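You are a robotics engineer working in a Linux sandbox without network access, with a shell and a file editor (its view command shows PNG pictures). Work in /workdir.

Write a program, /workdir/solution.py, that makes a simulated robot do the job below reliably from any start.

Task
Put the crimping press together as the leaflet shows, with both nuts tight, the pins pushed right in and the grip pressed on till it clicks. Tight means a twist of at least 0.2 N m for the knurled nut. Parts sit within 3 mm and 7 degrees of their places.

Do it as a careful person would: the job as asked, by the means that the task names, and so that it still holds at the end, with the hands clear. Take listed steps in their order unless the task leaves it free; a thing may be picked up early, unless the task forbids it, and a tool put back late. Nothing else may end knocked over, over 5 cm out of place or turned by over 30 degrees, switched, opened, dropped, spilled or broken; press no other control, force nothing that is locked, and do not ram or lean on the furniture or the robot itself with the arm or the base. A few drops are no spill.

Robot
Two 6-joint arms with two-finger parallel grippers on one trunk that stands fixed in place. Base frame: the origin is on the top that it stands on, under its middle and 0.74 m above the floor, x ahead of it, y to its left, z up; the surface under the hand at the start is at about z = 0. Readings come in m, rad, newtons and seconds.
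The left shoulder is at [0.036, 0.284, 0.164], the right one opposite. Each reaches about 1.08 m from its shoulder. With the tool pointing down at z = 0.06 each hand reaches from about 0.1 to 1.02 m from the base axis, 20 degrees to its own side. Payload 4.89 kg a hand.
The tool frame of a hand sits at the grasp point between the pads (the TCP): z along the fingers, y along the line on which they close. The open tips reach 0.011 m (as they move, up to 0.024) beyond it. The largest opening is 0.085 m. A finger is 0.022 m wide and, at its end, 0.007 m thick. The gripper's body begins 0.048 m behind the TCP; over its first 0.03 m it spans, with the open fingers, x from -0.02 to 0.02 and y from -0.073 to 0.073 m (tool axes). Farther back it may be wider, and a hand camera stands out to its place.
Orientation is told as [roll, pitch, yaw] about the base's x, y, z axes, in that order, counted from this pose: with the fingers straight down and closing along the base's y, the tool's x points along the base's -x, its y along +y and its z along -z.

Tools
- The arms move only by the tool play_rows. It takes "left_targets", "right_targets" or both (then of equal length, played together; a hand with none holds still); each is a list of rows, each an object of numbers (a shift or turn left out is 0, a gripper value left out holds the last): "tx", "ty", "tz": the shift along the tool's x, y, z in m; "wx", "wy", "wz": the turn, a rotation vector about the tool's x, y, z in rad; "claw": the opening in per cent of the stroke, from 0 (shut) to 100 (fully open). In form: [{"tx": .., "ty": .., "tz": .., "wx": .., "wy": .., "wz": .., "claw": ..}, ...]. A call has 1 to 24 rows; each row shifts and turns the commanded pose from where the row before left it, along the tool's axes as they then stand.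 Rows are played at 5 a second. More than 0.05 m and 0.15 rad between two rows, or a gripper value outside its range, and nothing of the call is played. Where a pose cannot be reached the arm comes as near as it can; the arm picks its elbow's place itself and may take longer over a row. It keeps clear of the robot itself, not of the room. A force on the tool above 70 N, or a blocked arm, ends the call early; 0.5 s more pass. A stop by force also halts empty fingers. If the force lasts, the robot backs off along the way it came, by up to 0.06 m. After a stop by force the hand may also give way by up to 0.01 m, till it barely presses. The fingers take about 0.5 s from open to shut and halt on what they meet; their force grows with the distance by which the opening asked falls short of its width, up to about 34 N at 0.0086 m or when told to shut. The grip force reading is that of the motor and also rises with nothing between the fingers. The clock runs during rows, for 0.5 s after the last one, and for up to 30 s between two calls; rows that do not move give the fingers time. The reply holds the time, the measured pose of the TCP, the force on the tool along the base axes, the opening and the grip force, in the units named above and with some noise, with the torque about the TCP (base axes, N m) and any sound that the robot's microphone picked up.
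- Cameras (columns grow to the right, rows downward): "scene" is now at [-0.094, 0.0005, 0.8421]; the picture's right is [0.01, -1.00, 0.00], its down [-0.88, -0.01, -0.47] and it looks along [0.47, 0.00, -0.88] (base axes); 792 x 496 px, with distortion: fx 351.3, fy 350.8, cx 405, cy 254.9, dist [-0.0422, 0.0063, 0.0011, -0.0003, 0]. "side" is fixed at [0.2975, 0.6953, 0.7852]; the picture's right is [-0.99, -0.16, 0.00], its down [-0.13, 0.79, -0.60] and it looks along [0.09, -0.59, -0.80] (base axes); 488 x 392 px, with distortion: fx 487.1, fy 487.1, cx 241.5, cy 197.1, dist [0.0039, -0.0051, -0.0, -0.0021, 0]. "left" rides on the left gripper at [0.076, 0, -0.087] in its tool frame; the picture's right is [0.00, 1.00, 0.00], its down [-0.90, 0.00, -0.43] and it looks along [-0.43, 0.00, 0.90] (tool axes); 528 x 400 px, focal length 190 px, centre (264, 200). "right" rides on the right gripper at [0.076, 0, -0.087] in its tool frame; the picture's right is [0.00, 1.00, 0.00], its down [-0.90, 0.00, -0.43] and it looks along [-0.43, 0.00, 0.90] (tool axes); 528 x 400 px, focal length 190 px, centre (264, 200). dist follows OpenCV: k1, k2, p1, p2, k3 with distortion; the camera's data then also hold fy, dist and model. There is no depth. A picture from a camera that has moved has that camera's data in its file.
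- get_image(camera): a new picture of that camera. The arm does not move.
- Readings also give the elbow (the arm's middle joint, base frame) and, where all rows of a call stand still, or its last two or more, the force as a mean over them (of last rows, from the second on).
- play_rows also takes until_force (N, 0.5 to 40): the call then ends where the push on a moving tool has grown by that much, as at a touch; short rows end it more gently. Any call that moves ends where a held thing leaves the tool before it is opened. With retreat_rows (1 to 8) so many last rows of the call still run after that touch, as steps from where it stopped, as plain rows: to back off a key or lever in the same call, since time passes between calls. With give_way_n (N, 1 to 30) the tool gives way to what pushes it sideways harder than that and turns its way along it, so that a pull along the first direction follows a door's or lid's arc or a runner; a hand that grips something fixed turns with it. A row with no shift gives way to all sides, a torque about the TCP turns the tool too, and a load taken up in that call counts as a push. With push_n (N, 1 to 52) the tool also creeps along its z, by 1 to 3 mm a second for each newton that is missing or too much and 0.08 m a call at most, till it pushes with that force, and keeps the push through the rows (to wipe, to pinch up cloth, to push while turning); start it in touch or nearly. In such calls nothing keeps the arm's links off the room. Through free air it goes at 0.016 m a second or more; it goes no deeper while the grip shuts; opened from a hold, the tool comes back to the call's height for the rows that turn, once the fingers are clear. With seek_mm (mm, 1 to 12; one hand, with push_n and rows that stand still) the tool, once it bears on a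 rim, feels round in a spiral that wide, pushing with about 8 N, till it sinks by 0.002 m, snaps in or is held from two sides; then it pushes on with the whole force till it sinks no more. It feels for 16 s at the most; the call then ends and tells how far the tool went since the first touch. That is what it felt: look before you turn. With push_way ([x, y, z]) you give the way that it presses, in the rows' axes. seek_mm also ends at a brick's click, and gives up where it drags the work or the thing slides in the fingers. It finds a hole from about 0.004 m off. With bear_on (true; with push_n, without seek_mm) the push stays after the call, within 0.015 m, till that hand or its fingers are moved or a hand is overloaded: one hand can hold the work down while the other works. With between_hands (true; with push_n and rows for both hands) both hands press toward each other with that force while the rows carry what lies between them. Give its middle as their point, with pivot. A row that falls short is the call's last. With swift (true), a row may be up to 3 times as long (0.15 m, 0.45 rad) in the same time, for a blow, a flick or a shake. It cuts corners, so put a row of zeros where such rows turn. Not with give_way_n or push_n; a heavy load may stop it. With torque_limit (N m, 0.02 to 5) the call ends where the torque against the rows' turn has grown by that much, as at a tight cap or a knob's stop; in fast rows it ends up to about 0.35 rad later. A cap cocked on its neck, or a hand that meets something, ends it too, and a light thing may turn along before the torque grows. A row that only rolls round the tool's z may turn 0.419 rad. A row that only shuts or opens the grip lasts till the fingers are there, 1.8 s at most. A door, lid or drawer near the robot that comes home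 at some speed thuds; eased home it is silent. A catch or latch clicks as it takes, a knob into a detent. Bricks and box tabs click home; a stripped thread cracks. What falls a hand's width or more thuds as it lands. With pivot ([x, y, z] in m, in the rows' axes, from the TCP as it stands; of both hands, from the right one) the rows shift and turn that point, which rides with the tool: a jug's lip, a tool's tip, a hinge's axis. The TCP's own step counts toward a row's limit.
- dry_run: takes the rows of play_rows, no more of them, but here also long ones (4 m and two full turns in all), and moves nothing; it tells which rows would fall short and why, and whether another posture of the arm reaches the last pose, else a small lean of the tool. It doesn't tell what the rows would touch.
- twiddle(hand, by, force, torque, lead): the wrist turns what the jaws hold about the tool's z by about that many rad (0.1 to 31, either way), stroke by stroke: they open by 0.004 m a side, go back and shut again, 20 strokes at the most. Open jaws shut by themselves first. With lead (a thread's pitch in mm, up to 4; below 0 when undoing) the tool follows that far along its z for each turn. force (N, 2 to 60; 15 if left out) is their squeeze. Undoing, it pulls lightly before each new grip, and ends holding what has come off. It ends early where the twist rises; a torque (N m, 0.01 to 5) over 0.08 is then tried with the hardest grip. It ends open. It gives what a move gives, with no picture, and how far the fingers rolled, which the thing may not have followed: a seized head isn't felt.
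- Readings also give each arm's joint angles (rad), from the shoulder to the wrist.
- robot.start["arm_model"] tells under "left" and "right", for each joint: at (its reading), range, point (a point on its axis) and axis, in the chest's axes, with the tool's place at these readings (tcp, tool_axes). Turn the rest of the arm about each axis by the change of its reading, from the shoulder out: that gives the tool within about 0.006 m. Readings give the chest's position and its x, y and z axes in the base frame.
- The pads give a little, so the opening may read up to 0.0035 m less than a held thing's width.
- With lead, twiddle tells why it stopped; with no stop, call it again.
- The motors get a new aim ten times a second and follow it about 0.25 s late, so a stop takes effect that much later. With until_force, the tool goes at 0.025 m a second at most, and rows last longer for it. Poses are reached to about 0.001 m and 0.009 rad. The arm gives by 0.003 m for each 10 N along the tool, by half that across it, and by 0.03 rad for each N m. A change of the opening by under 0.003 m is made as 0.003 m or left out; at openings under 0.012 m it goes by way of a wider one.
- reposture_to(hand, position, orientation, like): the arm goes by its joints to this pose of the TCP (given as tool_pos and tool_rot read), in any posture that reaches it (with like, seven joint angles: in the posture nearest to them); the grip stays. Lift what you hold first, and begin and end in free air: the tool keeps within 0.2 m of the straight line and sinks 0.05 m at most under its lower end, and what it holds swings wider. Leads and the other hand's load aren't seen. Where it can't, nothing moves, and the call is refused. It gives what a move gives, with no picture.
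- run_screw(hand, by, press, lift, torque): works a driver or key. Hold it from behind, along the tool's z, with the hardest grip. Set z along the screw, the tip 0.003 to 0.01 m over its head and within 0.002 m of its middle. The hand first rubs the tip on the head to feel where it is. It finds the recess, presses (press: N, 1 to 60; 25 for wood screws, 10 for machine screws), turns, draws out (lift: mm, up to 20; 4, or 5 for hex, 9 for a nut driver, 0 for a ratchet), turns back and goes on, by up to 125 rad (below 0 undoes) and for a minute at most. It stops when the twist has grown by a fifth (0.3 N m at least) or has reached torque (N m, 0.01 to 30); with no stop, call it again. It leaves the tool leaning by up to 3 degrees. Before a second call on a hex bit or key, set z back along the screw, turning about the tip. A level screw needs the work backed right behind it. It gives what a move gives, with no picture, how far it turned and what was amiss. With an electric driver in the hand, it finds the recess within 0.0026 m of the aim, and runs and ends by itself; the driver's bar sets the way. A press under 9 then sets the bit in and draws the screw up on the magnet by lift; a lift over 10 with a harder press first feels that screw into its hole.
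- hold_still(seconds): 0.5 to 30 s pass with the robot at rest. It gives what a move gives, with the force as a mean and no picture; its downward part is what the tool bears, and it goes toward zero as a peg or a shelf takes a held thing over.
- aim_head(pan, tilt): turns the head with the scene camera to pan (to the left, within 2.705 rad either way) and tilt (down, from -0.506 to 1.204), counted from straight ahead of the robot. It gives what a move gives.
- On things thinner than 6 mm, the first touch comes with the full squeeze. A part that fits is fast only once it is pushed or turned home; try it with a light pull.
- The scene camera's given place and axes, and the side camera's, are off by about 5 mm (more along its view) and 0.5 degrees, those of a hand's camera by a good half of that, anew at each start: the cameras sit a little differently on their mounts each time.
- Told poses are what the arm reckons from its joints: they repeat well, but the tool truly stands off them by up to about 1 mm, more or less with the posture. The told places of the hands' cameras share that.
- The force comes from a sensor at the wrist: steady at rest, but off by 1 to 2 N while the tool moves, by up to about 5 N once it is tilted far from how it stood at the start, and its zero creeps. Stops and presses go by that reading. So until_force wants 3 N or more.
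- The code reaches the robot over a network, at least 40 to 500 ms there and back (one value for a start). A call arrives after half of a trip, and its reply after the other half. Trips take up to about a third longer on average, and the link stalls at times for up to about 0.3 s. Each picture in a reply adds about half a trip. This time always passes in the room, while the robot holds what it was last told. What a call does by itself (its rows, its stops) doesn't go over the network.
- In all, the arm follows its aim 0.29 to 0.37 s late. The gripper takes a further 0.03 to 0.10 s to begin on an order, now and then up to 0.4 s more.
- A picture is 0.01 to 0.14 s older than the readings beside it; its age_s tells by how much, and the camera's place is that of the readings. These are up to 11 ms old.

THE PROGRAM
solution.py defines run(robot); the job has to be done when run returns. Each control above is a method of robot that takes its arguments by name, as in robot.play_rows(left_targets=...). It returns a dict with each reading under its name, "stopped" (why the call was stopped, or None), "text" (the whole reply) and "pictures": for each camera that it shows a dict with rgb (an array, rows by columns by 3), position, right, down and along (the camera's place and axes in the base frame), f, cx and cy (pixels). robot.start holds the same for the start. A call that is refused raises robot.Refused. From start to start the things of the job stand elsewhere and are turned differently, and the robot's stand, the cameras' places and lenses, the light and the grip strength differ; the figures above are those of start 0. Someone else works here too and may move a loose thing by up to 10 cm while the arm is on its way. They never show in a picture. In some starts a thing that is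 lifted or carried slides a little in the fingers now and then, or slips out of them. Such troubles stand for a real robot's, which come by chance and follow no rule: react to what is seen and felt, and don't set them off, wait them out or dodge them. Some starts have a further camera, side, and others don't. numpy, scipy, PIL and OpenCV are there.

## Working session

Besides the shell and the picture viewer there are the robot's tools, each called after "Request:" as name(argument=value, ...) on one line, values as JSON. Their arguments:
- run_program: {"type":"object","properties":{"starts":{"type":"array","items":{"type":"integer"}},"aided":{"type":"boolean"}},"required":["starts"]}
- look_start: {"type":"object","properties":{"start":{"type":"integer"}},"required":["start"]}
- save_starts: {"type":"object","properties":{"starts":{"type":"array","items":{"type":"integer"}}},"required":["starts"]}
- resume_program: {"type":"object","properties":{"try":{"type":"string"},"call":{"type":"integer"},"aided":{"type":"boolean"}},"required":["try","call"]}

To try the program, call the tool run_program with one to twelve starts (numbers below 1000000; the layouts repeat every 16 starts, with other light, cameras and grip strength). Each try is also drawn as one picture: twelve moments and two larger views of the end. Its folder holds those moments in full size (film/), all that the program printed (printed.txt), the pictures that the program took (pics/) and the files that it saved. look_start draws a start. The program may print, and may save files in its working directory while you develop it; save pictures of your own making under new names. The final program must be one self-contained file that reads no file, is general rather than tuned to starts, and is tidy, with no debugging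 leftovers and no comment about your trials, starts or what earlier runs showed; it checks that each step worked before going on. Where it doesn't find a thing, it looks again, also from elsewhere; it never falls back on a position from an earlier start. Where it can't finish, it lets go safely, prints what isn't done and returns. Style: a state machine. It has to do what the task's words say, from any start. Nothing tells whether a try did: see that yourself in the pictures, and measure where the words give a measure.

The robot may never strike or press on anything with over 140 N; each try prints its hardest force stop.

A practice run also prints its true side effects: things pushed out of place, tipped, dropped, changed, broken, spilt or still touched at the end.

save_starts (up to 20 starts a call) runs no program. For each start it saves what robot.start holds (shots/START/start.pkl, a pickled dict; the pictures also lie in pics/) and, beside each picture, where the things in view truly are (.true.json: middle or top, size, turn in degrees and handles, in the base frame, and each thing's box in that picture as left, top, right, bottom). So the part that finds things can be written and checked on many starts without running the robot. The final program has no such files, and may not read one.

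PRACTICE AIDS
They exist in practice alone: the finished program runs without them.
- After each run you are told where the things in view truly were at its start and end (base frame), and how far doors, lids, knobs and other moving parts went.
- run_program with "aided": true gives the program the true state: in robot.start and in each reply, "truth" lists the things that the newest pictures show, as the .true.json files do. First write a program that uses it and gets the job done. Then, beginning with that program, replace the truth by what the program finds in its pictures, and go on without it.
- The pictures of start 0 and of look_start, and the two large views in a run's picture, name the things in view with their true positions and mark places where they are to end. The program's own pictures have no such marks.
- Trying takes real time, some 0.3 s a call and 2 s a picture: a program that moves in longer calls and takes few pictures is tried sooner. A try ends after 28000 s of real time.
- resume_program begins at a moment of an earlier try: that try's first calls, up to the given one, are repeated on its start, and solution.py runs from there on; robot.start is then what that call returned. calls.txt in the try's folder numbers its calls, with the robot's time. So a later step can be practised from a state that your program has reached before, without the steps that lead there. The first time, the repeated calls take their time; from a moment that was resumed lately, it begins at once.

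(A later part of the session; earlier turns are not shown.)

Request:
run_program(starts=[2,3,6,8,9,10], aided=true)

```text
start 2: the program ran to its end; ended at 418 s after 169 calls; force stops 0; side effects: none; picture: runs/014_start2/film.png
truly, at the start (base frame, m): anvil die middle [0.423, 0.214, 0.02], turned 101.0 degrees; die pin middle [0.463, 0.115, 0.057], turned -90.0 degrees; spring seat middle [0.203, 0.08, 0.011], turned -19.0 degrees; return spring middle [0.308, -0.201, 0.029], turned 129.0 degrees; guide bush middle [0.388, -0.073, 0.019], turned -88.0 degrees; spring seat middle [0.242, 0.179, 0.015], turned -24.0 degrees; return spring middle [0.336, 0.145, 0.029], turned -136.0 degrees; guide bush middle [0.404, 0.035, 0.019], turned -148.0 degrees; ram plate middle [0.34, 0.292, 0.017], turned -82.0 degrees; crimping punch middle [0.512, 0.228, 0.025], turned 136.0 degrees; thrust cap middle [0.144, -0.327, 0.016], turned -180.0 degrees; press head middle [0.45, -0.065, 0.029], turned -90.0 degrees; cam lever middle [0.435, -0.297, 0.047], turned -90.0 degrees; pivot pin middle [0.35, -0.24, 0.025], turned -90.0 degrees; knurled nut middle [0.23, -0.104, 0.017], turned -41.0 degrees; knurled nut middle [0.283, -0.276, 0.017], turned 134.0 degrees
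truly, at the end (base frame, m): anvil die middle [0.32, -0.065, 0.044], turned 90.0 degrees; die pin middle [0.294, -0.065, 0.035], turned 89.0 degrees; spring seat middle [0.32, 0.011, 0.039], turned 4.0 degrees; return spring middle [0.308, -0.201, 0.029], turned 129.0 degrees; guide bush middle [0.388, -0.073, 0.019], turned -88.0 degrees; spring seat middle [0.242, 0.179, 0.015], turned -24.0 degrees; return spring middle [0.336, 0.145, 0.029], turned -136.0 degrees; guide bush middle [0.404, 0.035, 0.019], turned -148.0 degrees; ram plate middle [0.34, 0.292, 0.017], turned -81.0 degrees; crimping punch middle [0.512, 0.228, 0.025], turned 136.0 degrees; thrust cap middle [0.144, -0.327, 0.016], turned -180.0 degrees; press head middle [0.45, -0.065, 0.029], turned -90.0 degrees; cam lever middle [0.435, -0.296, 0.047], turned -90.0 degrees; pivot pin middle [0.348, -0.24, 0.027], turned -90.0 degrees; knurled nut middle [0.23, -0.104, 0.017], turned -41.0 degrees; knurled nut middle [0.283, -0.276, 0.017], turned 134.0 degrees
 3]> [0.8 0.  0.1] 22.9
  [135 336s] TRUE held [ 0.02  0.22 -0.02] tilt 0 0.3
  [135 336s] frame 0.46 [-0.2   0.6  -0.31] [5.39 5.29 1.5 ]
  [135 336s] in hand 45 52 0.39 0.42 drift 1.1 <[ 2.98 -0.7  -9.8 ] [-16  16   1]>
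  [137 339s] advance 17 left 17.44 <[-0.1   0.06 -0.02] [-4  0  4]> [ 0.4  0.5 -0.3] [-0.07  0.07 -0.01]
  [138 341s] advance 10 left 9.44 <[0.14 0.2  0.02] [-2  0 -4]> [ 0.1  0.7 -0.5] [-0.1   0.   -0.02]
  [139 342s] advance 4.0 left 4.05 <[0.36 0.22 0.06] [-2  0 -4]> [ 0.1  0.8 -0.5] [-0.12  0.02  0.  ]
  [140 346s] advance -11.0 left -2.15 <[ 0.69 -0.25  0.12] [-2  2 -4]> [0.2 0.3 0.9] [-0.07 -0.01 -0.01]
  [143 349s] frame 0.46 [-0.4   0.7  -0.15] [7.11 5.41 0.19]
  [143 349s] check [26.49  0.36 -0.15] [26.94  0.37 -1.07]
the die pin is in
  [143 349s] == spring seat  left cost 6.5 hold 0.6 lean 10->30 short 4.0 [202.  81.  10.]
  [149 368s] refit 2 178 0.53 [ 0.54 -0.98  0.57] 2.8 True
  [152 373s] grip 23.9 24 <[ 0.42  0.04 -0.09] [ 0 -1 -2]> [ 0.5 -0.2  1.5] 22.5
  [155 379s] TRUE held [ 0.81  0.16 -0.32] tilt 1 0.1
  [155 379s] frame 0.45 [ 0.42 -0.7  -1.42] [-2.46  1.7  -2.52]
  [155 379s] in hand 136 147 0.65 0.68 drift 0.5 <[0.1  0.12 1.69] [ 5  4 -2]>
  [157 385s] frame 0.39 [-0.06 -1.18 -0.63] [-1.5  -0.77 -2.39]
  [157 385s] witness 209 212 0.62 0.63 <[0.05 0.15 0.  ] [ 3 34 -2]>
  [160 393s] advance 126.0 left 126.19 <[0.32 0.23 0.18] [ 1  5 -8]> [0.6 1.6 1.7] [-0.19 -0.02  0.09]
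  [161 395s] advance 119.0 left 117.89 <[ 0.22 -0.34  0.13] [ 4 -4  4]> [0.5 1.6 1.9] [-0.18 -0.03  0.1 ]
  [162 396s] advance 95.0 left 93.79 <[ 0.28 -0.36  0.16] [ 5 -4  2]> [0.8 2.5 1.6] [-0.28  0.02  0.16]
  [163 398s] advance 88.0 left 87.59 <[ 0.1  -0.14  0.06] [ 2 -4  2]> [-0.5  5.1  2.6] [-0.14 -0.07  0.09]
  [164 400s] advance 4.0 left 62.49 <[-0.02  0.04 -0.01] [ 2 -2  2]> [0.4 2.2 0.7] [-0.17  0.07  0.1 ]
  [165 402s] advance 4.0 left 36.79 <[-0.12 -0.02 -0.07] [ 2 -2  2]> [-0.2  2.5  0.4] [-0.18  0.02  0.08]
  [166 414s] seek stopped in row 2 (left hand): it sank and bears again, or is held from two sides; the commanded pose is now the measured one left 3.19 <[0.1  0.49 0.06] [-4  1 30]>
  [169 418s] frame 0.44 [ 0.33 -0.43 -0.59] [-0.5   1.24 -0.91]
  [169 418s] check [49.81  0.53  0.15] [49.29  0.49 10.91]
the spring seat is in
not done: spring seat, return spring, return spring, guide bush, guide bush, ram plate, crimping punch, thrust cap, press head, knurled nut, knurled nut, cam lever, pivot pin, grip
clock 417.9 real 676 cpu 81

start 3: the program ran to its end; ended at 181 s after 85 calls; force stops 0; side effects: none; picture: runs/014_start3/film.png
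truly, at the start (base frame, m): anvil die middle [0.22, 0.08, 0.02], turned 57.0 degrees; die pin middle [0.463, 0.115, 0.057], turned -90.0 degrees; spring seat middle [0.279, 0.079, 0.015], turned 138.0 degrees; return spring middle [0.512, 0.247, 0.02], turned 101.0 degrees; guide bush middle [0.429, 0.081, 0.019], turned -69.0 degrees; spring seat middle [0.214, 0.252, 0.015], turned -122.0 degrees; return spring middle [0.23, -0.037, 0.029], turned -46.0 degrees; guide bush middle [0.393, -0.074, 0.019], turned -122.0 degrees; ram plate middle [0.348, 0.321, 0.016], turned -23.0 degrees; crimping punch middle [0.324, 0.184, 0.034], turned 134.0 degrees; thrust cap middle [0.285, -0.342, 0.025], turned 146.0 degrees; press head middle [0.482, -0.166, 0.029], turned 89.0 degrees; cam lever middle [0.435, -0.296, 0.047], turned -90.0 degrees; pivot pin middle [0.35, -0.24, 0.025], turned -90.0 degrees; knurled nut middle [0.23, -0.104, 0.017], turned -102.0 degrees; knurled nut middle [0.249, -0.267, 0.017], turned -100.0 degrees
truly, at the end (base frame, m): anvil die middle [0.32, -0.065, 0.044], turned 90.0 degrees; die pin middle [0.294, -0.065, 0.035], turned -61.0 degrees; spring seat middle [0.32, 0.011, 0.039], turned 161.0 degrees; return spring middle [0.512, 0.247, 0.02], turned 101.0 degrees; guide bush middle [0.429, 0.081, 0.019], turned -69.0 degrees; spring seat middle [0.214, 0.252, 0.015], turned -122.0 degrees; return spring middle [0.23, -0.037, 0.029], turned -46.0 degrees; guide bush middle [0.393, -0.074, 0.019], turned -122.0 degrees; ram plate middle [0.348, 0.321, 0.016], turned -23.0 degrees; crimping punch middle [0.324, 0.184, 0.034], turned 134.0 degrees; thrust cap middle [0.285, -0.342, 0.025], turned 146.0 degrees; press head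 middle [0.482, -0.166, 0.029], turned 89.0 degrees; cam lever middle [0.435, -0.296, 0.047], turned -90.0 degrees; pivot pin middle [0.349, -0.24, 0.026], turned -90.0 degrees; knurled nut middle [0.23, -0.104, 0.017], turned -102.0 degrees; knurled nut middle [0.249, -0.267, 0.017], turned -100.0 degrees
 <[-0.63  0.42  0.13] [-1 -5  5]> [0.6 0.5 0. ] 37.7
  [58 129s] TRUE held [-0.5  -0.57 -0.78] tilt 0 0.3
  [58 129s] frame 0.2 [ 0.39 -0.01 -1.16] [ 2.54 -1.28 -1.04]
  [58 129s] in hand 60 70 0.45 0.53 drift 1.4 <[ 3.61 -0.12 -2.21] [ -6 -71   3]>
  [60 132s] advance 17 left 16.47 <[ 0.24 -0.44 -0.  ] [ 2  5 -5]> [ 0.3  0.  -0.5] [0.01 0.07 0.01]
  [61 134s] advance 10 left 13.17 <[ 0.44 -0.05 -0.  ] [-7 -3  4]> [-0.2  0.1 -0.9] [0.01 0.17 0.  ]
  [62 135s] advance 10 left 10.67 <[ 0.1  -0.11 -0.  ] [-7 -4  4]> [ 0.1  0.4 -0.3] [-0.06  0.09  0.03]
  [63 136s] advance 4.0 left 4.37 <[ 0.22 -0.02 -0.  ] [-7 -4  4]> [ 0.6 -0.1 -0.5] [0.02 0.11 0.02]
  [64 139s] advance -11.0 left 0.77 <[ 0.02 -0.23 -0.  ] [-7 -4  4]> [0.7 0.6 0.7] [-0.06  0.13  0.04]
  [67 142s] frame 0.16 [ 0.66  0.23 -0.73] [ 0.77 -5.36 -0.98]
  [67 142s] check [47.57  0.42  0.1 ] [47.73  0.42  0.86]
the die pin is in
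  [67 142s] == spring seat  left cost 5.0 hold 0.0 lean 0->0 short 54.0 [279.  79.  15.]
  [69 150s] refit 1 78 0.41 [-0.03 -0.21 -0.31] 0.0 True
  [72 155s] grip 23.5 24 <[-0.77  0.16  0.29] [ 1 -4  6]> [0.5 0.1 0.2] 37.5
  [75 161s] TRUE held [ 0.59  0.16 -0.44] tilt 0 0.2
  [75 161s] frame 0.23 [ 1.61 -0.46 -2.14] [-1.08 -3.63 -1.95]
  [75 161s] in hand 76 123 0.3 0.5 drift 1.0 <[ 3.42 -0.17 -5.1 ] [  1 -56   0]>
  [77 164s] advance 126.0 left 126.93 <[ 0.56 -0.28 -0.  ] [-3 -2 -2]> [0.4 0.2 0.1] [-0.02  0.07  0.01]
  [78 166s] advance 119.0 left 118.43 <[-0.7   0.83  0.  ] [ 6 -3 -2]> [-0.2  0.8 -0.1] [-0.09 -0.01  0.  ]
  [79 167s] advance 95.0 left 94.43 <[-0.71  0.46  0.  ] [ 6 -3 -2]> [0.  0.1 0. ] [-0.04  0.04  0.01]
  [80 169s] advance 88.0 left 94.33 <[-0.7   0.46  0.  ] [ 6 -3 -2]> [0.5 0.3 0.4] [-0.05  0.08  0.01]
  [81 170s] advance 88.0 left 94.33 <[ 0.  0. -0.] [ 6 -3 -2]> [0.6 0.2 0.3] [-0.04  0.08  0.  ]
  [82 177s] seek stopped in row 2 (left hand): it sank and bears again, or is held from two sides; the commanded pose is now the measured one left 50.24 <[ 2.78  0.25 -0.01] [ 9  0 -2]>
  [85 180s] frame 0.23 [ 1.49 -0.46 -1.95] [ -1.07 -10.04  -1.51]
  [85 180s] check [ 8.15  0.1  -0.19] [ 8.45  0.11 -2.94]
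  [85 180s] frame 0.23 [ 1.49 -0.46 -1.95] [ -1.07 -10.04  -1.51]
  [85 180s] check [ 8.15  0.1  -0.19] [ 8.45  0.11 -2.94]
the spring seat is in
not done: spring seat, return spring, return spring, guide bush, guide bush, ram plate, crimping punch, thrust cap, press head, knurled nut, knurled nut, cam lever, pivot pin, grip
clock 180.3 real 384 cpu 66

start 6: the program ran to its end; ended at 308 s after 125 calls; force stops 0; side effects: none; picture: runs/014_start6/film.png
truly, at the start (base frame, m): anvil die middle [0.223, -0.016, 0.02], turned 141.0 degrees; die pin middle [0.463, 0.115, 0.057], turned -90.0 degrees; spring seat middle [0.203, 0.09, 0.012], turned 57.0 degrees; return spring middle [0.325, 0.095, 0.029], turned -90.0 degrees; guide bush middle [0.488, 0.008, 0.019], turned -50.0 degrees; spring seat middle [0.425, 0.199, 0.015], turned 74.0 degrees; return spring middle [0.284, 0.074, 0.029], turned 95.0 degrees; guide bush middle [0.385, 0.12, 0.019], turned -19.0 degrees; ram plate middle [0.28, 0.284, 0.017], turned 145.0 degrees; crimping punch middle [0.481, 0.259, 0.034], turned -61.0 degrees; thrust cap middle [0.177, -0.399, 0.016], turned -55.0 degrees; press head middle [0.427, -0.099, 0.029], turned -90.0 degrees; cam lever middle [0.435, -0.297, 0.047], turned -90.0 degrees; pivot pin middle [0.35, -0.24, 0.025], turned -90.0 degrees; knurled nut middle [0.194, -0.249, 0.013], turned -89.0 degrees; knurled nut middle [0.231, -0.298, 0.017], turned -10.0 degrees
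truly, at the end (base frame, m): anvil die middle [0.32, -0.065, 0.044], turned 90.0 degrees; die pin middle [0.294, -0.065, 0.035], turned -61.0 degrees; spring seat middle [0.32, 0.011, 0.039], turned 75.0 degrees; return spring middle [0.325, 0.095, 0.029], turned -90.0 degrees; guide bush middle [0.488, 0.008, 0.019], turned -50.0 degrees; spring seat middle [0.425, 0.199, 0.015], turned 74.0 degrees; return spring middle [0.284, 0.074, 0.029], turned 95.0 degrees; guide bush middle [0.385, 0.12, 0.019], turned -19.0 degrees; ram plate middle [0.28, 0.284, 0.017], turned 145.0 degrees; crimping punch middle [0.481, 0.259, 0.034], turned -61.0 degrees; thrust cap middle [0.177, -0.399, 0.016], turned -55.0 degrees; press head middle [0.427, -0.099, 0.029], turned -90.0 degrees; cam lever middle [0.435, -0.296, 0.047], turned -90.0 degrees; pivot pin middle [0.349, -0.24, 0.027], turned -90.0 degrees; knurled nut middle [0.194, -0.249, 0.013], turned -89.0 degrees; knurled nut middle [0.231, -0.298, 0.017], turned -10.0 degrees
0  1 -1]> [ 0.3  0.1 -0.2] 24.5
  [92 226s] TRUE held [ 0.16 -0.14 -0.22] tilt 0 0.1
  [92 226s] frame 0.21 [ 0.35 -0.04 -0.24] [ 1.35 -2.26  0.11]
  [92 226s] in hand 74 83 0.55 0.59 drift 1.0 <[ 5.34 -0.18 -7.69] [-2 81 -5]>
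  [94 229s] advance 17 left 16.58 <[ 0.25 -0.44  0.  ] [-2  2  5]> [-0.3 -0.2  0.2] [ 0.02 -0.05  0.01]
  [95 230s] advance 10 left 10.57 <[-0.12  0.36 -0.  ] [ 7  4 -3]> [-0.2 -0.1  0.5] [ 0.03 -0.02  0.01]
  [96 232s] advance 4.0 left 4.17 <[-0.1   0.16 -0.  ] [ 7  4 -3]> [ 0.2 -0.6  0.2] [ 0.08  0.04 -0.01]
  [97 236s] advance -11.0 left -4.03 <[-0.87  0.26 -0.  ] [ 5  0 -4]> [ 0.4 -0.8  1.8] [0.11 0.06 0.01]
  [100 240s] frame 0.21 [ 0.43 -0.02 -0.21] [-0.16 -2.65 -0.77]
  [100 240s] check [57.69  0.5   0.13] [57.44  0.5   0.87]
the die pin is in
  [100 240s] == spring seat  left cost 5.8 hold 0.6 lean 14->30 short 4.0 [203.  90.  11.]
  [104 254s] refit 2 147 0.45 [ 0.36 -0.6   0.05] 2.9 True
  [107 260s] grip 23.1 24 <[ 0.25 -0.48  0.39] [4 1 6]> [ 0.1 -0.2  0.4] 23.7
  [110 267s] TRUE held [ 0.31  0.78 -0.48] tilt 4 179.8
  [110 267s] frame 0.4 [ 0.51 -0.63  0.02] [-0.34  0.65  1.67]
  [110 267s] in hand 69 79 0.37 0.4 drift 0.5 <[ 0.13  0.1  -2.76] [ -4 -14   1]>
  [112 272s] frame 0.41 [ 0.47 -0.43 -0.21] [-0.17 -1.65 -2.78]
  [112 272s] witness 129 155 0.42 0.51 <[-0.24  0.02 -0.83] [-3  5  0]>
  [115 281s] advance 126.0 left 125.75 <[0.29 0.2  0.16] [-2  3 -1]> [-0.4 -0.6  0.4] [ 0.07 -0.09  0.01]
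  [116 282s] advance 119.0 left 118.45 <[0.38 0.31 0.21] [-2  3 -1]> [-1.  -0.4  0. ] [ 0.04 -0.14  0.03]
  [117 284s] advance 95.0 left 94.25 <[0.39 0.14 0.22] [-1 -6  1]> [-1.9  0.4  0.2] [-0.05 -0.24  0.08]
  [118 286s] advance 88.0 left 87.15 <[0.48 0.65 0.27] [-2 -3 -1]> [-2.8  0.7  1. ] [ 0.09 -0.03  0.  ]
  [119 288s] advance 4.0 left 81.15 <[0.48 0.35 0.27] [-4 -3 -1]> [-0.1  0.3 -0.6] [-0.04  0.02  0.04]
  [120 290s] advance 4.0 left 53.75 <[-0.08  0.34 -0.04] [0 3 3]> [-0.2  0.7 -1.4] [ 0.02 -0.02  0.03]
  [121 303s] seek None left 8.45 <[-0.06  0.29 -0.03] [ 0 -4  3]>
  [122 304s] advance 4.0 left 3.35 <[-0.08 -0.09 -0.05] [-2  5  4]> [-0.3  0.8  0.4] [-0.04 -0.02  0.08]
  [125 308s] frame 0.42 [ 0.18 -0.03 -0.24] [ 0.86  2.08 -0.96]
  [125 308s] check [34.81  0.46  0.05] [35.11  0.47  3.03]
the spring seat is in
not done: spring seat, return spring, return spring, guide bush, guide bush, ram plate, crimping punch, thrust cap, press head, knurled nut, knurled nut, cam lever, pivot pin, grip
clock 307.7 real 523 cpu 76

start 8: the program ran to its end; ended at 137 s after 54 calls; force stops 0; side effects: none; picture: runs/014_start8/film.png
truly, at the start (base frame, m): anvil die middle [0.211, 0.277, 0.02], turned 130.0 degrees; die pin middle [0.463, 0.115, 0.057], turned -90.0 degrees; spring seat middle [0.282, 0.168, 0.015], turned -114.0 degrees; return spring middle [0.179, -0.169, 0.011], turned -91.0 degrees; guide bush middle [0.404, 0.158, 0.019], turned -153.0 degrees; spring seat middle [0.213, 0.168, 0.015], turned -81.0 degrees; return spring middle [0.315, 0.096, 0.029], turned 113.0 degrees; guide bush middle [0.401, -0.054, 0.019], turned -4.0 degrees; ram plate middle [0.357, 0.299, 0.017], turned -56.0 degrees; crimping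 punch middle [0.511, 0.266, 0.025], turned 12.0 degrees; thrust cap middle [0.259, -0.438, 0.025], turned -4.0 degrees; press head middle [0.45, -0.065, 0.029], turned -90.0 degrees; cam lever middle [0.435, -0.296, 0.047], turned -90.0 degrees; pivot pin middle [0.35, -0.24, 0.025], turned -90.0 degrees; knurled nut middle [0.228, -0.235, 0.017], turned -169.0 degrees; knurled nut middle [0.291, -0.286, 0.017], turned -26.0 degrees
truly, at the end (base frame, m): anvil die middle [0.211, 0.277, 0.02], turned 130.0 degrees; die pin middle [0.463, 0.115, 0.057], turned -90.0 degrees; spring seat middle [0.282, 0.168, 0.015], turned -114.0 degrees; return spring middle [0.179, -0.169, 0.011], turned -91.0 degrees; guide bush middle [0.404, 0.158, 0.019], turned -153.0 degrees; spring seat middle [0.213, 0.168, 0.015], turned -81.0 degrees; return spring middle [0.315, 0.096, 0.029], turned 113.0 degrees; guide bush middle [0.401, -0.054, 0.019], turned -4.0 degrees; ram plate middle [0.357, 0.299, 0.017], turned -56.0 degrees; crimping punch middle [0.511, 0.266, 0.025], turned 12.0 degrees; thrust cap middle [0.259, -0.438, 0.025], turned -4.0 degrees; press head middle [0.45, -0.065, 0.029], turned -90.0 degrees; cam lever middle [0.435, -0.296, 0.047], turned -90.0 degrees; pivot pin middle [0.35, -0.24, 0.025], turned -90.0 degrees; knurled nut middle [0.228, -0.235, 0.017], turned -169.0 degrees; knurled nut middle [0.291, -0.286, 0.017], turned -26.0 degrees
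  [30 56s] survey [320.21 -64.86   0.03] lacks []
  [30 56s] == anvil die  left cost 8.6 hold 0.6 lean 10->10 short 0.0 [211. 277.  20.]
  [34 97s] refit 1 191 0.57 [-0.25 -0.7  -0.3 ] 0.1 True
PICK: the fingers met something over the anvil die
SEARCH: the left hand did not get through: out of reach
SEARCH: the left hand did not get through: out of reach
SEARCH: the left hand did not get through: out of reach
SEARCH: the left hand did not get through: out of reach
SEARCH: the left hand did not get through: out of reach
SEARCH: the left hand did not get through: out of reach
SEARCH: the left hand did not get through: out of reach
SEARCH: the left hand did not get through: out of reach
SEARCH: the left hand did not get through: out of reach
SEARCH: the left hand did not get through: out of reach
SEARCH: the left hand did not get through: out of reach
not done: anvil die, die pin, spring seat, spring seat, return spring, return spring, guide bush, guide bush, ram plate, crimping punch, thrust cap, press head, knurled nut, knurled nut, cam lever, pivot pin, grip
clock 137.0 real 261 cpu 54

start 9: the program ran to its end; ended at 204 s after 84 calls; force stops 0; side effects: none; picture: runs/014_start9/film.png
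truly, at the start (base frame, m): anvil die middle [0.226, 0.312, 0.02], turned -65.0 degrees; die pin middle [0.463, 0.165, 0.057], turned -90.0 degrees; spring seat middle [0.234, 0.183, 0.015], turned -126.0 degrees; return spring middle [0.325, 0.145, 0.029], turned -90.0 degrees; guide bush middle [0.392, 0.176, 0.019], turned 105.0 degrees; spring seat middle [0.217, 0.056, 0.015], turned -28.0 degrees; return spring middle [0.218, 0.236, 0.029], turned -32.0 degrees; guide bush middle [0.404, 0.099, 0.019], turned 44.0 degrees; ram plate middle [0.385, 0.342, 0.017], turned 179.0 degrees; crimping punch middle [0.283, 0.123, 0.034], turned 140.0 degrees; thrust cap middle [0.287, -0.275, 0.025], turned -89.0 degrees; press head middle [0.45, -0.015, 0.029], turned -90.0 degrees; cam lever middle [0.435, -0.247, 0.047], turned -90.0 degrees; pivot pin middle [0.35, -0.19, 0.025], turned -90.0 degrees; knurled nut middle [0.2, -0.19, 0.011], turned 124.0 degrees; knurled nut middle [0.196, -0.236, 0.013], turned 89.0 degrees
truly, at the end (base frame, m): anvil die middle [0.32, -0.015, 0.044], turned 90.0 degrees; die pin middle [0.294, -0.015, 0.035], turned -71.0 degrees; spring seat middle [0.234, 0.183, 0.015], turned -126.0 degrees; return spring middle [0.325, 0.145, 0.029], turned -90.0 degrees; guide bush middle [0.392, 0.176, 0.019], turned 105.0 degrees; spring seat middle [0.32, 0.061, 0.039], turned 14.0 degrees; return spring middle [0.218, 0.236, 0.029], turned -32.0 degrees; guide bush middle [0.404, 0.099, 0.019], turned 44.0 degrees; ram plate middle [0.385, 0.342, 0.017], turned 179.0 degrees; crimping punch middle [0.283, 0.123, 0.034], turned 140.0 degrees; thrust cap middle [0.287, -0.275, 0.025], turned -89.0 degrees; press head middle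 [0.45, -0.015, 0.029], turned -90.0 degrees; cam lever middle [0.435, -0.246, 0.047], turned -90.0 degrees; pivot pin middle [0.349, -0.19, 0.026], turned -90.0 degrees; knurled nut middle [0.2, -0.19, 0.011], turned 124.0 degrees; knurled nut middle [0.196, -0.236, 0.013], turned 89.0 degrees
8 131s] advance -5.8 left 1.03 <[0.01 0.24 0.05] [-1  7  6]> [-1.5  0.5 -0.2] [-0.08 -0.03  0.06]
  [51 135s] frame 0.21 [ 0.72  0.39 -0.33] [ 3.14 -1.68  2.94]
  [51 135s] check [150.19   0.54   0.78] [152.47   0.59  -1.56]
the anvil die is in
  [51 135s] == die pin  left cost 4.0 hold 1.4 lean 0->0 short 0.0 [463. 165.  56.]
  [53 140s] refit 1 41 0.39 [0.24 0.02 0.07] 0.0 True
  [56 146s] grip 14.0 14 <[ 0.12 -0.01  0.18] [ 2  5 -2]> [0.3 0.1 0.1] 29.1
  [59 153s] TRUE held [ 0.32 -0.32  0.05] tilt 0 0.1
  [59 153s] frame 0.16 [ 0.64  0.47 -0.16] [-0.48 -1.47  0.76]
  [59 153s] in hand 61 72 0.47 0.56 drift 0.6 <[ 1.16 -0.36 -0.76] [-11 -44  -4]>
  [61 157s] advance 17 left 16.68 <[ 0.59 -0.43  0.  ] [ 1  1 -4]> [ 0.4  0.6 -0.3] [-0.08  0.03  0.03]
  [62 159s] advance 10 left 10.18 <[-0.2  -0.12 -0.  ] [ 1  1 -4]> [-0.9  0.7  0.2] [-0.08  0.08  0.  ]
  [63 160s] advance 4.0 left 3.98 <[-0.09  0.09 -0.  ] [ 1  1 -4]> [-0.4  0.3 -0.4] [-0.05 -0.02  0.02]
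  [64 164s] advance -11.0 left -4.32 <[-0.57 -0.01 -0.  ] [-1  0 -4]> [0.3 0.8 1. ] [-0.1   0.    0.03]
  [67 168s] frame 0.15 [ 0.97  0.43 -0.6 ] [-1.35 -1.98  1.26]
  [67 168s] check [52.84  0.47  0.15] [52.67  0.47  0.89]
the die pin is in
  [67 168s] == spring seat  left cost 5.1 hold 0.0 lean 0->0 short 54.0 [217.  56.  15.]
  [69 175s] refit 1 76 0.41 [ 0.48 -0.33 -0.26] 0.0 True
  [72 181s] grip 23.0 24 <[-0.01  0.35  0.69] [-3  5 -4]> [0.2 0.5 0.3] 28.9
  [75 188s] TRUE held [ 0.59 -0.37 -0.14] tilt 1 179.6
  [75 188s] frame 0.3 [ 0.84  0.54 -1.09] [-0.5  -4.27  3.74]
  [75 188s] in hand 77 107 0.37 0.51 drift 1.0 <[-2.72 -0.07  4.82] [  2 -85   2]>
  [77 191s] advance 126.0 left 125.75 <[ 0.27 -0.34  0.  ] [-5 -1  1]> [-0.1  1.   0.3] [-0.11 -0.01 -0.01]
  [78 193s] advance 119.0 left 118.65 <[ 0.61 -0.03  0.  ] [6 8 1]> [0.  0.9 0.4] [-0.11  0.    0.02]
  [79 195s] advance 95.0 left 94.95 <[ 0.12 -0.21  0.  ] [6 6 1]> [-0.1  0.2  0.8] [-0.01  0.02  0.01]
  [80 197s] advance 88.0 left 87.45 <[ 0.15 -0.4   0.  ] [6 8 1]> [0.2 0.4 0.3] [-0.05  0.02  0.02]
  [81 199s] advance 54.0 left 54.15 <[ 0.11 -0.46  0.  ] [6 4 1]> [3.2 1.6 1.8] [-0.1  -0.07  0.01]
  [84 203s] frame 0.3 [ 0.06 -0.05 -0.82] [-0.63  0.02 -0.15]
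  [84 203s] check [33.52  0.29  0.06] [33.62  0.29  0.95]
the spring seat is in
not done: spring seat, return spring, return spring, guide bush, guide bush, ram plate, crimping punch, thrust cap, press head, knurled nut, knurled nut, cam lever, pivot pin, grip
clock 203.2 real 394 cpu 66

start 10: the program ran to its end; ended at 189 s after 88 calls; force stops 0; side effects: none; picture: runs/014_start10/film.png
truly, at the start (base frame, m): anvil die middle [0.199, 0.094, 0.017], turned -90.0 degrees; die pin middle [0.463, 0.065, 0.057], turned -90.0 degrees; spring seat middle [0.288, 0.124, 0.015], turned -120.0 degrees; return spring middle [0.231, -0.136, 0.029], turned -108.0 degrees; guide bush middle [0.412, 0.063, 0.019], turned -41.0 degrees; spring seat middle [0.214, 0.224, 0.015], turned -21.0 degrees; return spring middle [0.282, 0.031, 0.029], turned 15.0 degrees; guide bush middle [0.438, 0.007, 0.019], turned -76.0 degrees; ram plate middle [0.331, 0.222, 0.017], turned 34.0 degrees; crimping punch middle [0.51, 0.199, 0.025], turned 96.0 degrees; thrust cap middle [0.281, -0.421, 0.025], turned 165.0 degrees; press head middle [0.45, -0.115, 0.029], turned -90.0 degrees; cam lever middle [0.435, -0.347, 0.047], turned -90.0 degrees; pivot pin middle [0.35, -0.29, 0.025], turned -90.0 degrees; knurled nut middle [0.22, -0.237, 0.017], turned -95.0 degrees; knurled nut middle [0.212, -0.323, 0.017], turned 117.0 degrees
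truly, at the end (base frame, m): anvil die middle [0.32, -0.115, 0.044], turned -90.0 degrees; die pin middle [0.294, -0.115, 0.035], turned -60.0 degrees; spring seat middle [0.32, -0.039, 0.039], turned -87.0 degrees; return spring middle [0.231, -0.136, 0.029], turned -108.0 degrees; guide bush middle [0.412, 0.063, 0.019], turned -41.0 degrees; spring seat middle [0.214, 0.224, 0.015], turned -21.0 degrees; return spring middle [0.282, 0.031, 0.029], turned 15.0 degrees; guide bush middle [0.438, 0.007, 0.019], turned -76.0 degrees; ram plate middle [0.331, 0.222, 0.017], turned 34.0 degrees; crimping punch middle [0.51, 0.199, 0.025], turned 96.0 degrees; thrust cap middle [0.281, -0.421, 0.025], turned 165.0 degrees; press head middle [0.45, -0.115, 0.029], turned -90.0 degrees; cam lever middle [0.435, -0.346, 0.047], turned -90.0 degrees; pivot pin middle [0.35, -0.29, 0.026], turned -90.0 degrees; knurled nut middle [0.22, -0.237, 0.017], turned -95.0 degrees; knurled nut middle [0.212, -0.323, 0.017], turned 117.0 degrees
 advance -5.8 left -0.59 <[-0.05  0.33  0.24] [0 4 0]> [-1.6  0.8 -0.4] [-0.17 -0.1   0.04]
  [55 130s] frame 0.27 [-0.05  0.02 -0.35] [-1.8   0.11 -2.23]
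  [55 130s] check [184.83   0.67   0.13] [184.83   0.67   0.13]
the anvil die is in
  [55 130s] == die pin  left cost 4.3 hold 1.4 lean 0->0 short 0.0 [463.  66.  57.]
  [57 134s] refit 1 43 0.4 [-0.32 -0.78 -0.03] 0.0 True
  [60 139s] grip 14.0 14 <[-0.21  0.65  0.41] [ 1  3 -3]> [-0.1  0.1  0.4] 38.3
  [63 145s] TRUE held [-0.13  0.31 -0.33] tilt 0 0.0
  [63 145s] frame 0.29 [ 0.37  0.14 -0.08] [ 2.5  -2.08 -0.99]
  [63 145s] in hand 66 76 0.5 0.57 drift 0.7 <[ 2.34  0.34 -2.07] [  8 -29   5]>
  [65 148s] advance 17 left 16.46 <[-0.53 -0.38 -0.  ] [2 3 1]> [-0.2 -0.1 -0.4] [ 0.01 -0.03 -0.02]
  [66 150s] advance 10 left 10.16 <[ 0.59 -0.1   0.  ] [-5 -5  1]> [ 0.3 -0.9  0.2] [-0.07  0.03  0.01]
  [67 151s] advance 4.0 left 4.76 <[ 0.31 -0.11  0.  ] [-7 -5  1]> [-0.1  0.5  0.7] [-0.08 -0.01 -0.01]
  [68 154s] advance -11.0 left -0.14 <[ 0.23 -0.12  0.  ] [-2 -8  1]> [-0.1  0.   1.1] [-0.04 -0.02  0.  ]
  [71 158s] frame 0.28 [ 0.51 -0.21 -0.39] [ 0.51 -3.2   0.29]
  [71 158s] check [58.8   0.52 -0.03] [58.41  0.52  0.71]
the die pin is in
  [71 158s] == spring seat  left cost 4.8 hold 0.0 lean 0->0 short 54.0 [288. 124.  15.]
  [73 165s] refit 1 114 0.6 [ 0.11 -0.09 -0.24] 0.0 True
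  [76 170s] grip 23.9 24 <[-0.67  0.1   0.54] [-1  3 -2]> [-0.1  0.5  0.5] 39.0
  [79 176s] TRUE held [0.05 0.25 0.31] tilt 0 0.3
  [79 176s] frame 0.3 [ 1.21 -0.54 -1.58] [-3.12 -4.36 -1.36]
  [79 176s] in hand 116 143 0.46 0.57 drift 0.6 <[ 2.29  0.04 -2.71] [ -3 -55   0]>
  [81 179s] advance 126.0 left 125.49 <[0.08 0.53 0.  ] [2 2 2]> [-0.1  0.2  0.2] [-0.06 -0.01 -0.01]
  [82 180s] advance 119.0 left 119.09 <[ 0.51 -0.05  0.  ] [ 1 -7  2]> [-0.2 -0.4 -0.1] [ 0.07 -0.03  0.  ]
  [83 182s] advance 95.0 left 95.49 <[0.35 0.11 0.  ] [ 1 -7  2]> [-0.4  0.2 -0.1] [-0.04 -0.05  0.  ]
  [84 183s] advance 88.0 left 87.89 <[0.49 0.14 0.  ] [ 1 -7  2]> [0.2 0.  0.2] [-0.03  0.04  0.  ]
  [85 186s] advance 54.0 left 54.19 <[0.69 0.33 0.  ] [ 1 -4  2]> [-3.2  0.5  1.7] [-0.03  0.04  0.01]
  [88 189s] frame 0.3 [-0.   -0.38 -1.08] [-2.91 -0.69 -3.34]
  [88 189s] check [37.69  0.34  0.06] [41.02  0.35  0.96]
the spring seat is in
not done: spring seat, return spring, return spring, guide bush, guide bush, ram plate, crimping punch, thrust cap, press head, knurled nut, knurled nut, cam lever, pivot pin, grip
clock 188.8 real 388 cpu 69
```

```bash
cd /workdir; ls; wc -l src/*.py dev/*.py; ls runs
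```

```text
dev
pics
runs
shots
solution.py
src
start0
tmp
   103 src/00_head.py
   116 src/10_shape.py
   121 src/20_kit.py
    57 src/25_steps.py
   132 src/30_hand.py
    80 src/40_world.py
   237 src/50_picture.py
   214 src/55_find.py
   256 src/60_arm.py
   181 src/65_plan.py
   159 src/70_watch.py
   119 src/75_fit.py
   302 src/80_job.py
    40 dev/base0.py
    80 dev/bundle.py
    22 dev/e1.py
    48 dev/e2.py
    51 dev/e3.py
    18 dev/e5.py
    15 dev/e6.py
    13 dev/e7.py
    15 dev/e8.py
    75 dev/hook.py
    90 dev/lib.py
    20 dev/m1.py
    22 dev/m2.py
    27 dev/m3.py
    25 dev/m4.py
    18 dev/m5.py
    12 dev/mk.py
  2668 total
002_start0
003_start2
004_start2
005_start0
005_start1
005_start3
005_start4
006_start10
006_start11
006_start12
006_start13
006_start14
006_start15
006_start2
006_start5
006_start6
006_start7
006_start8
006_start9
007_start12
007_start5
008_start5
009_start5
010_start5
011_start5
012_start5
013_start5
014_start10
014_start2
014_start3
014_start6
014_start8
014_start9
```

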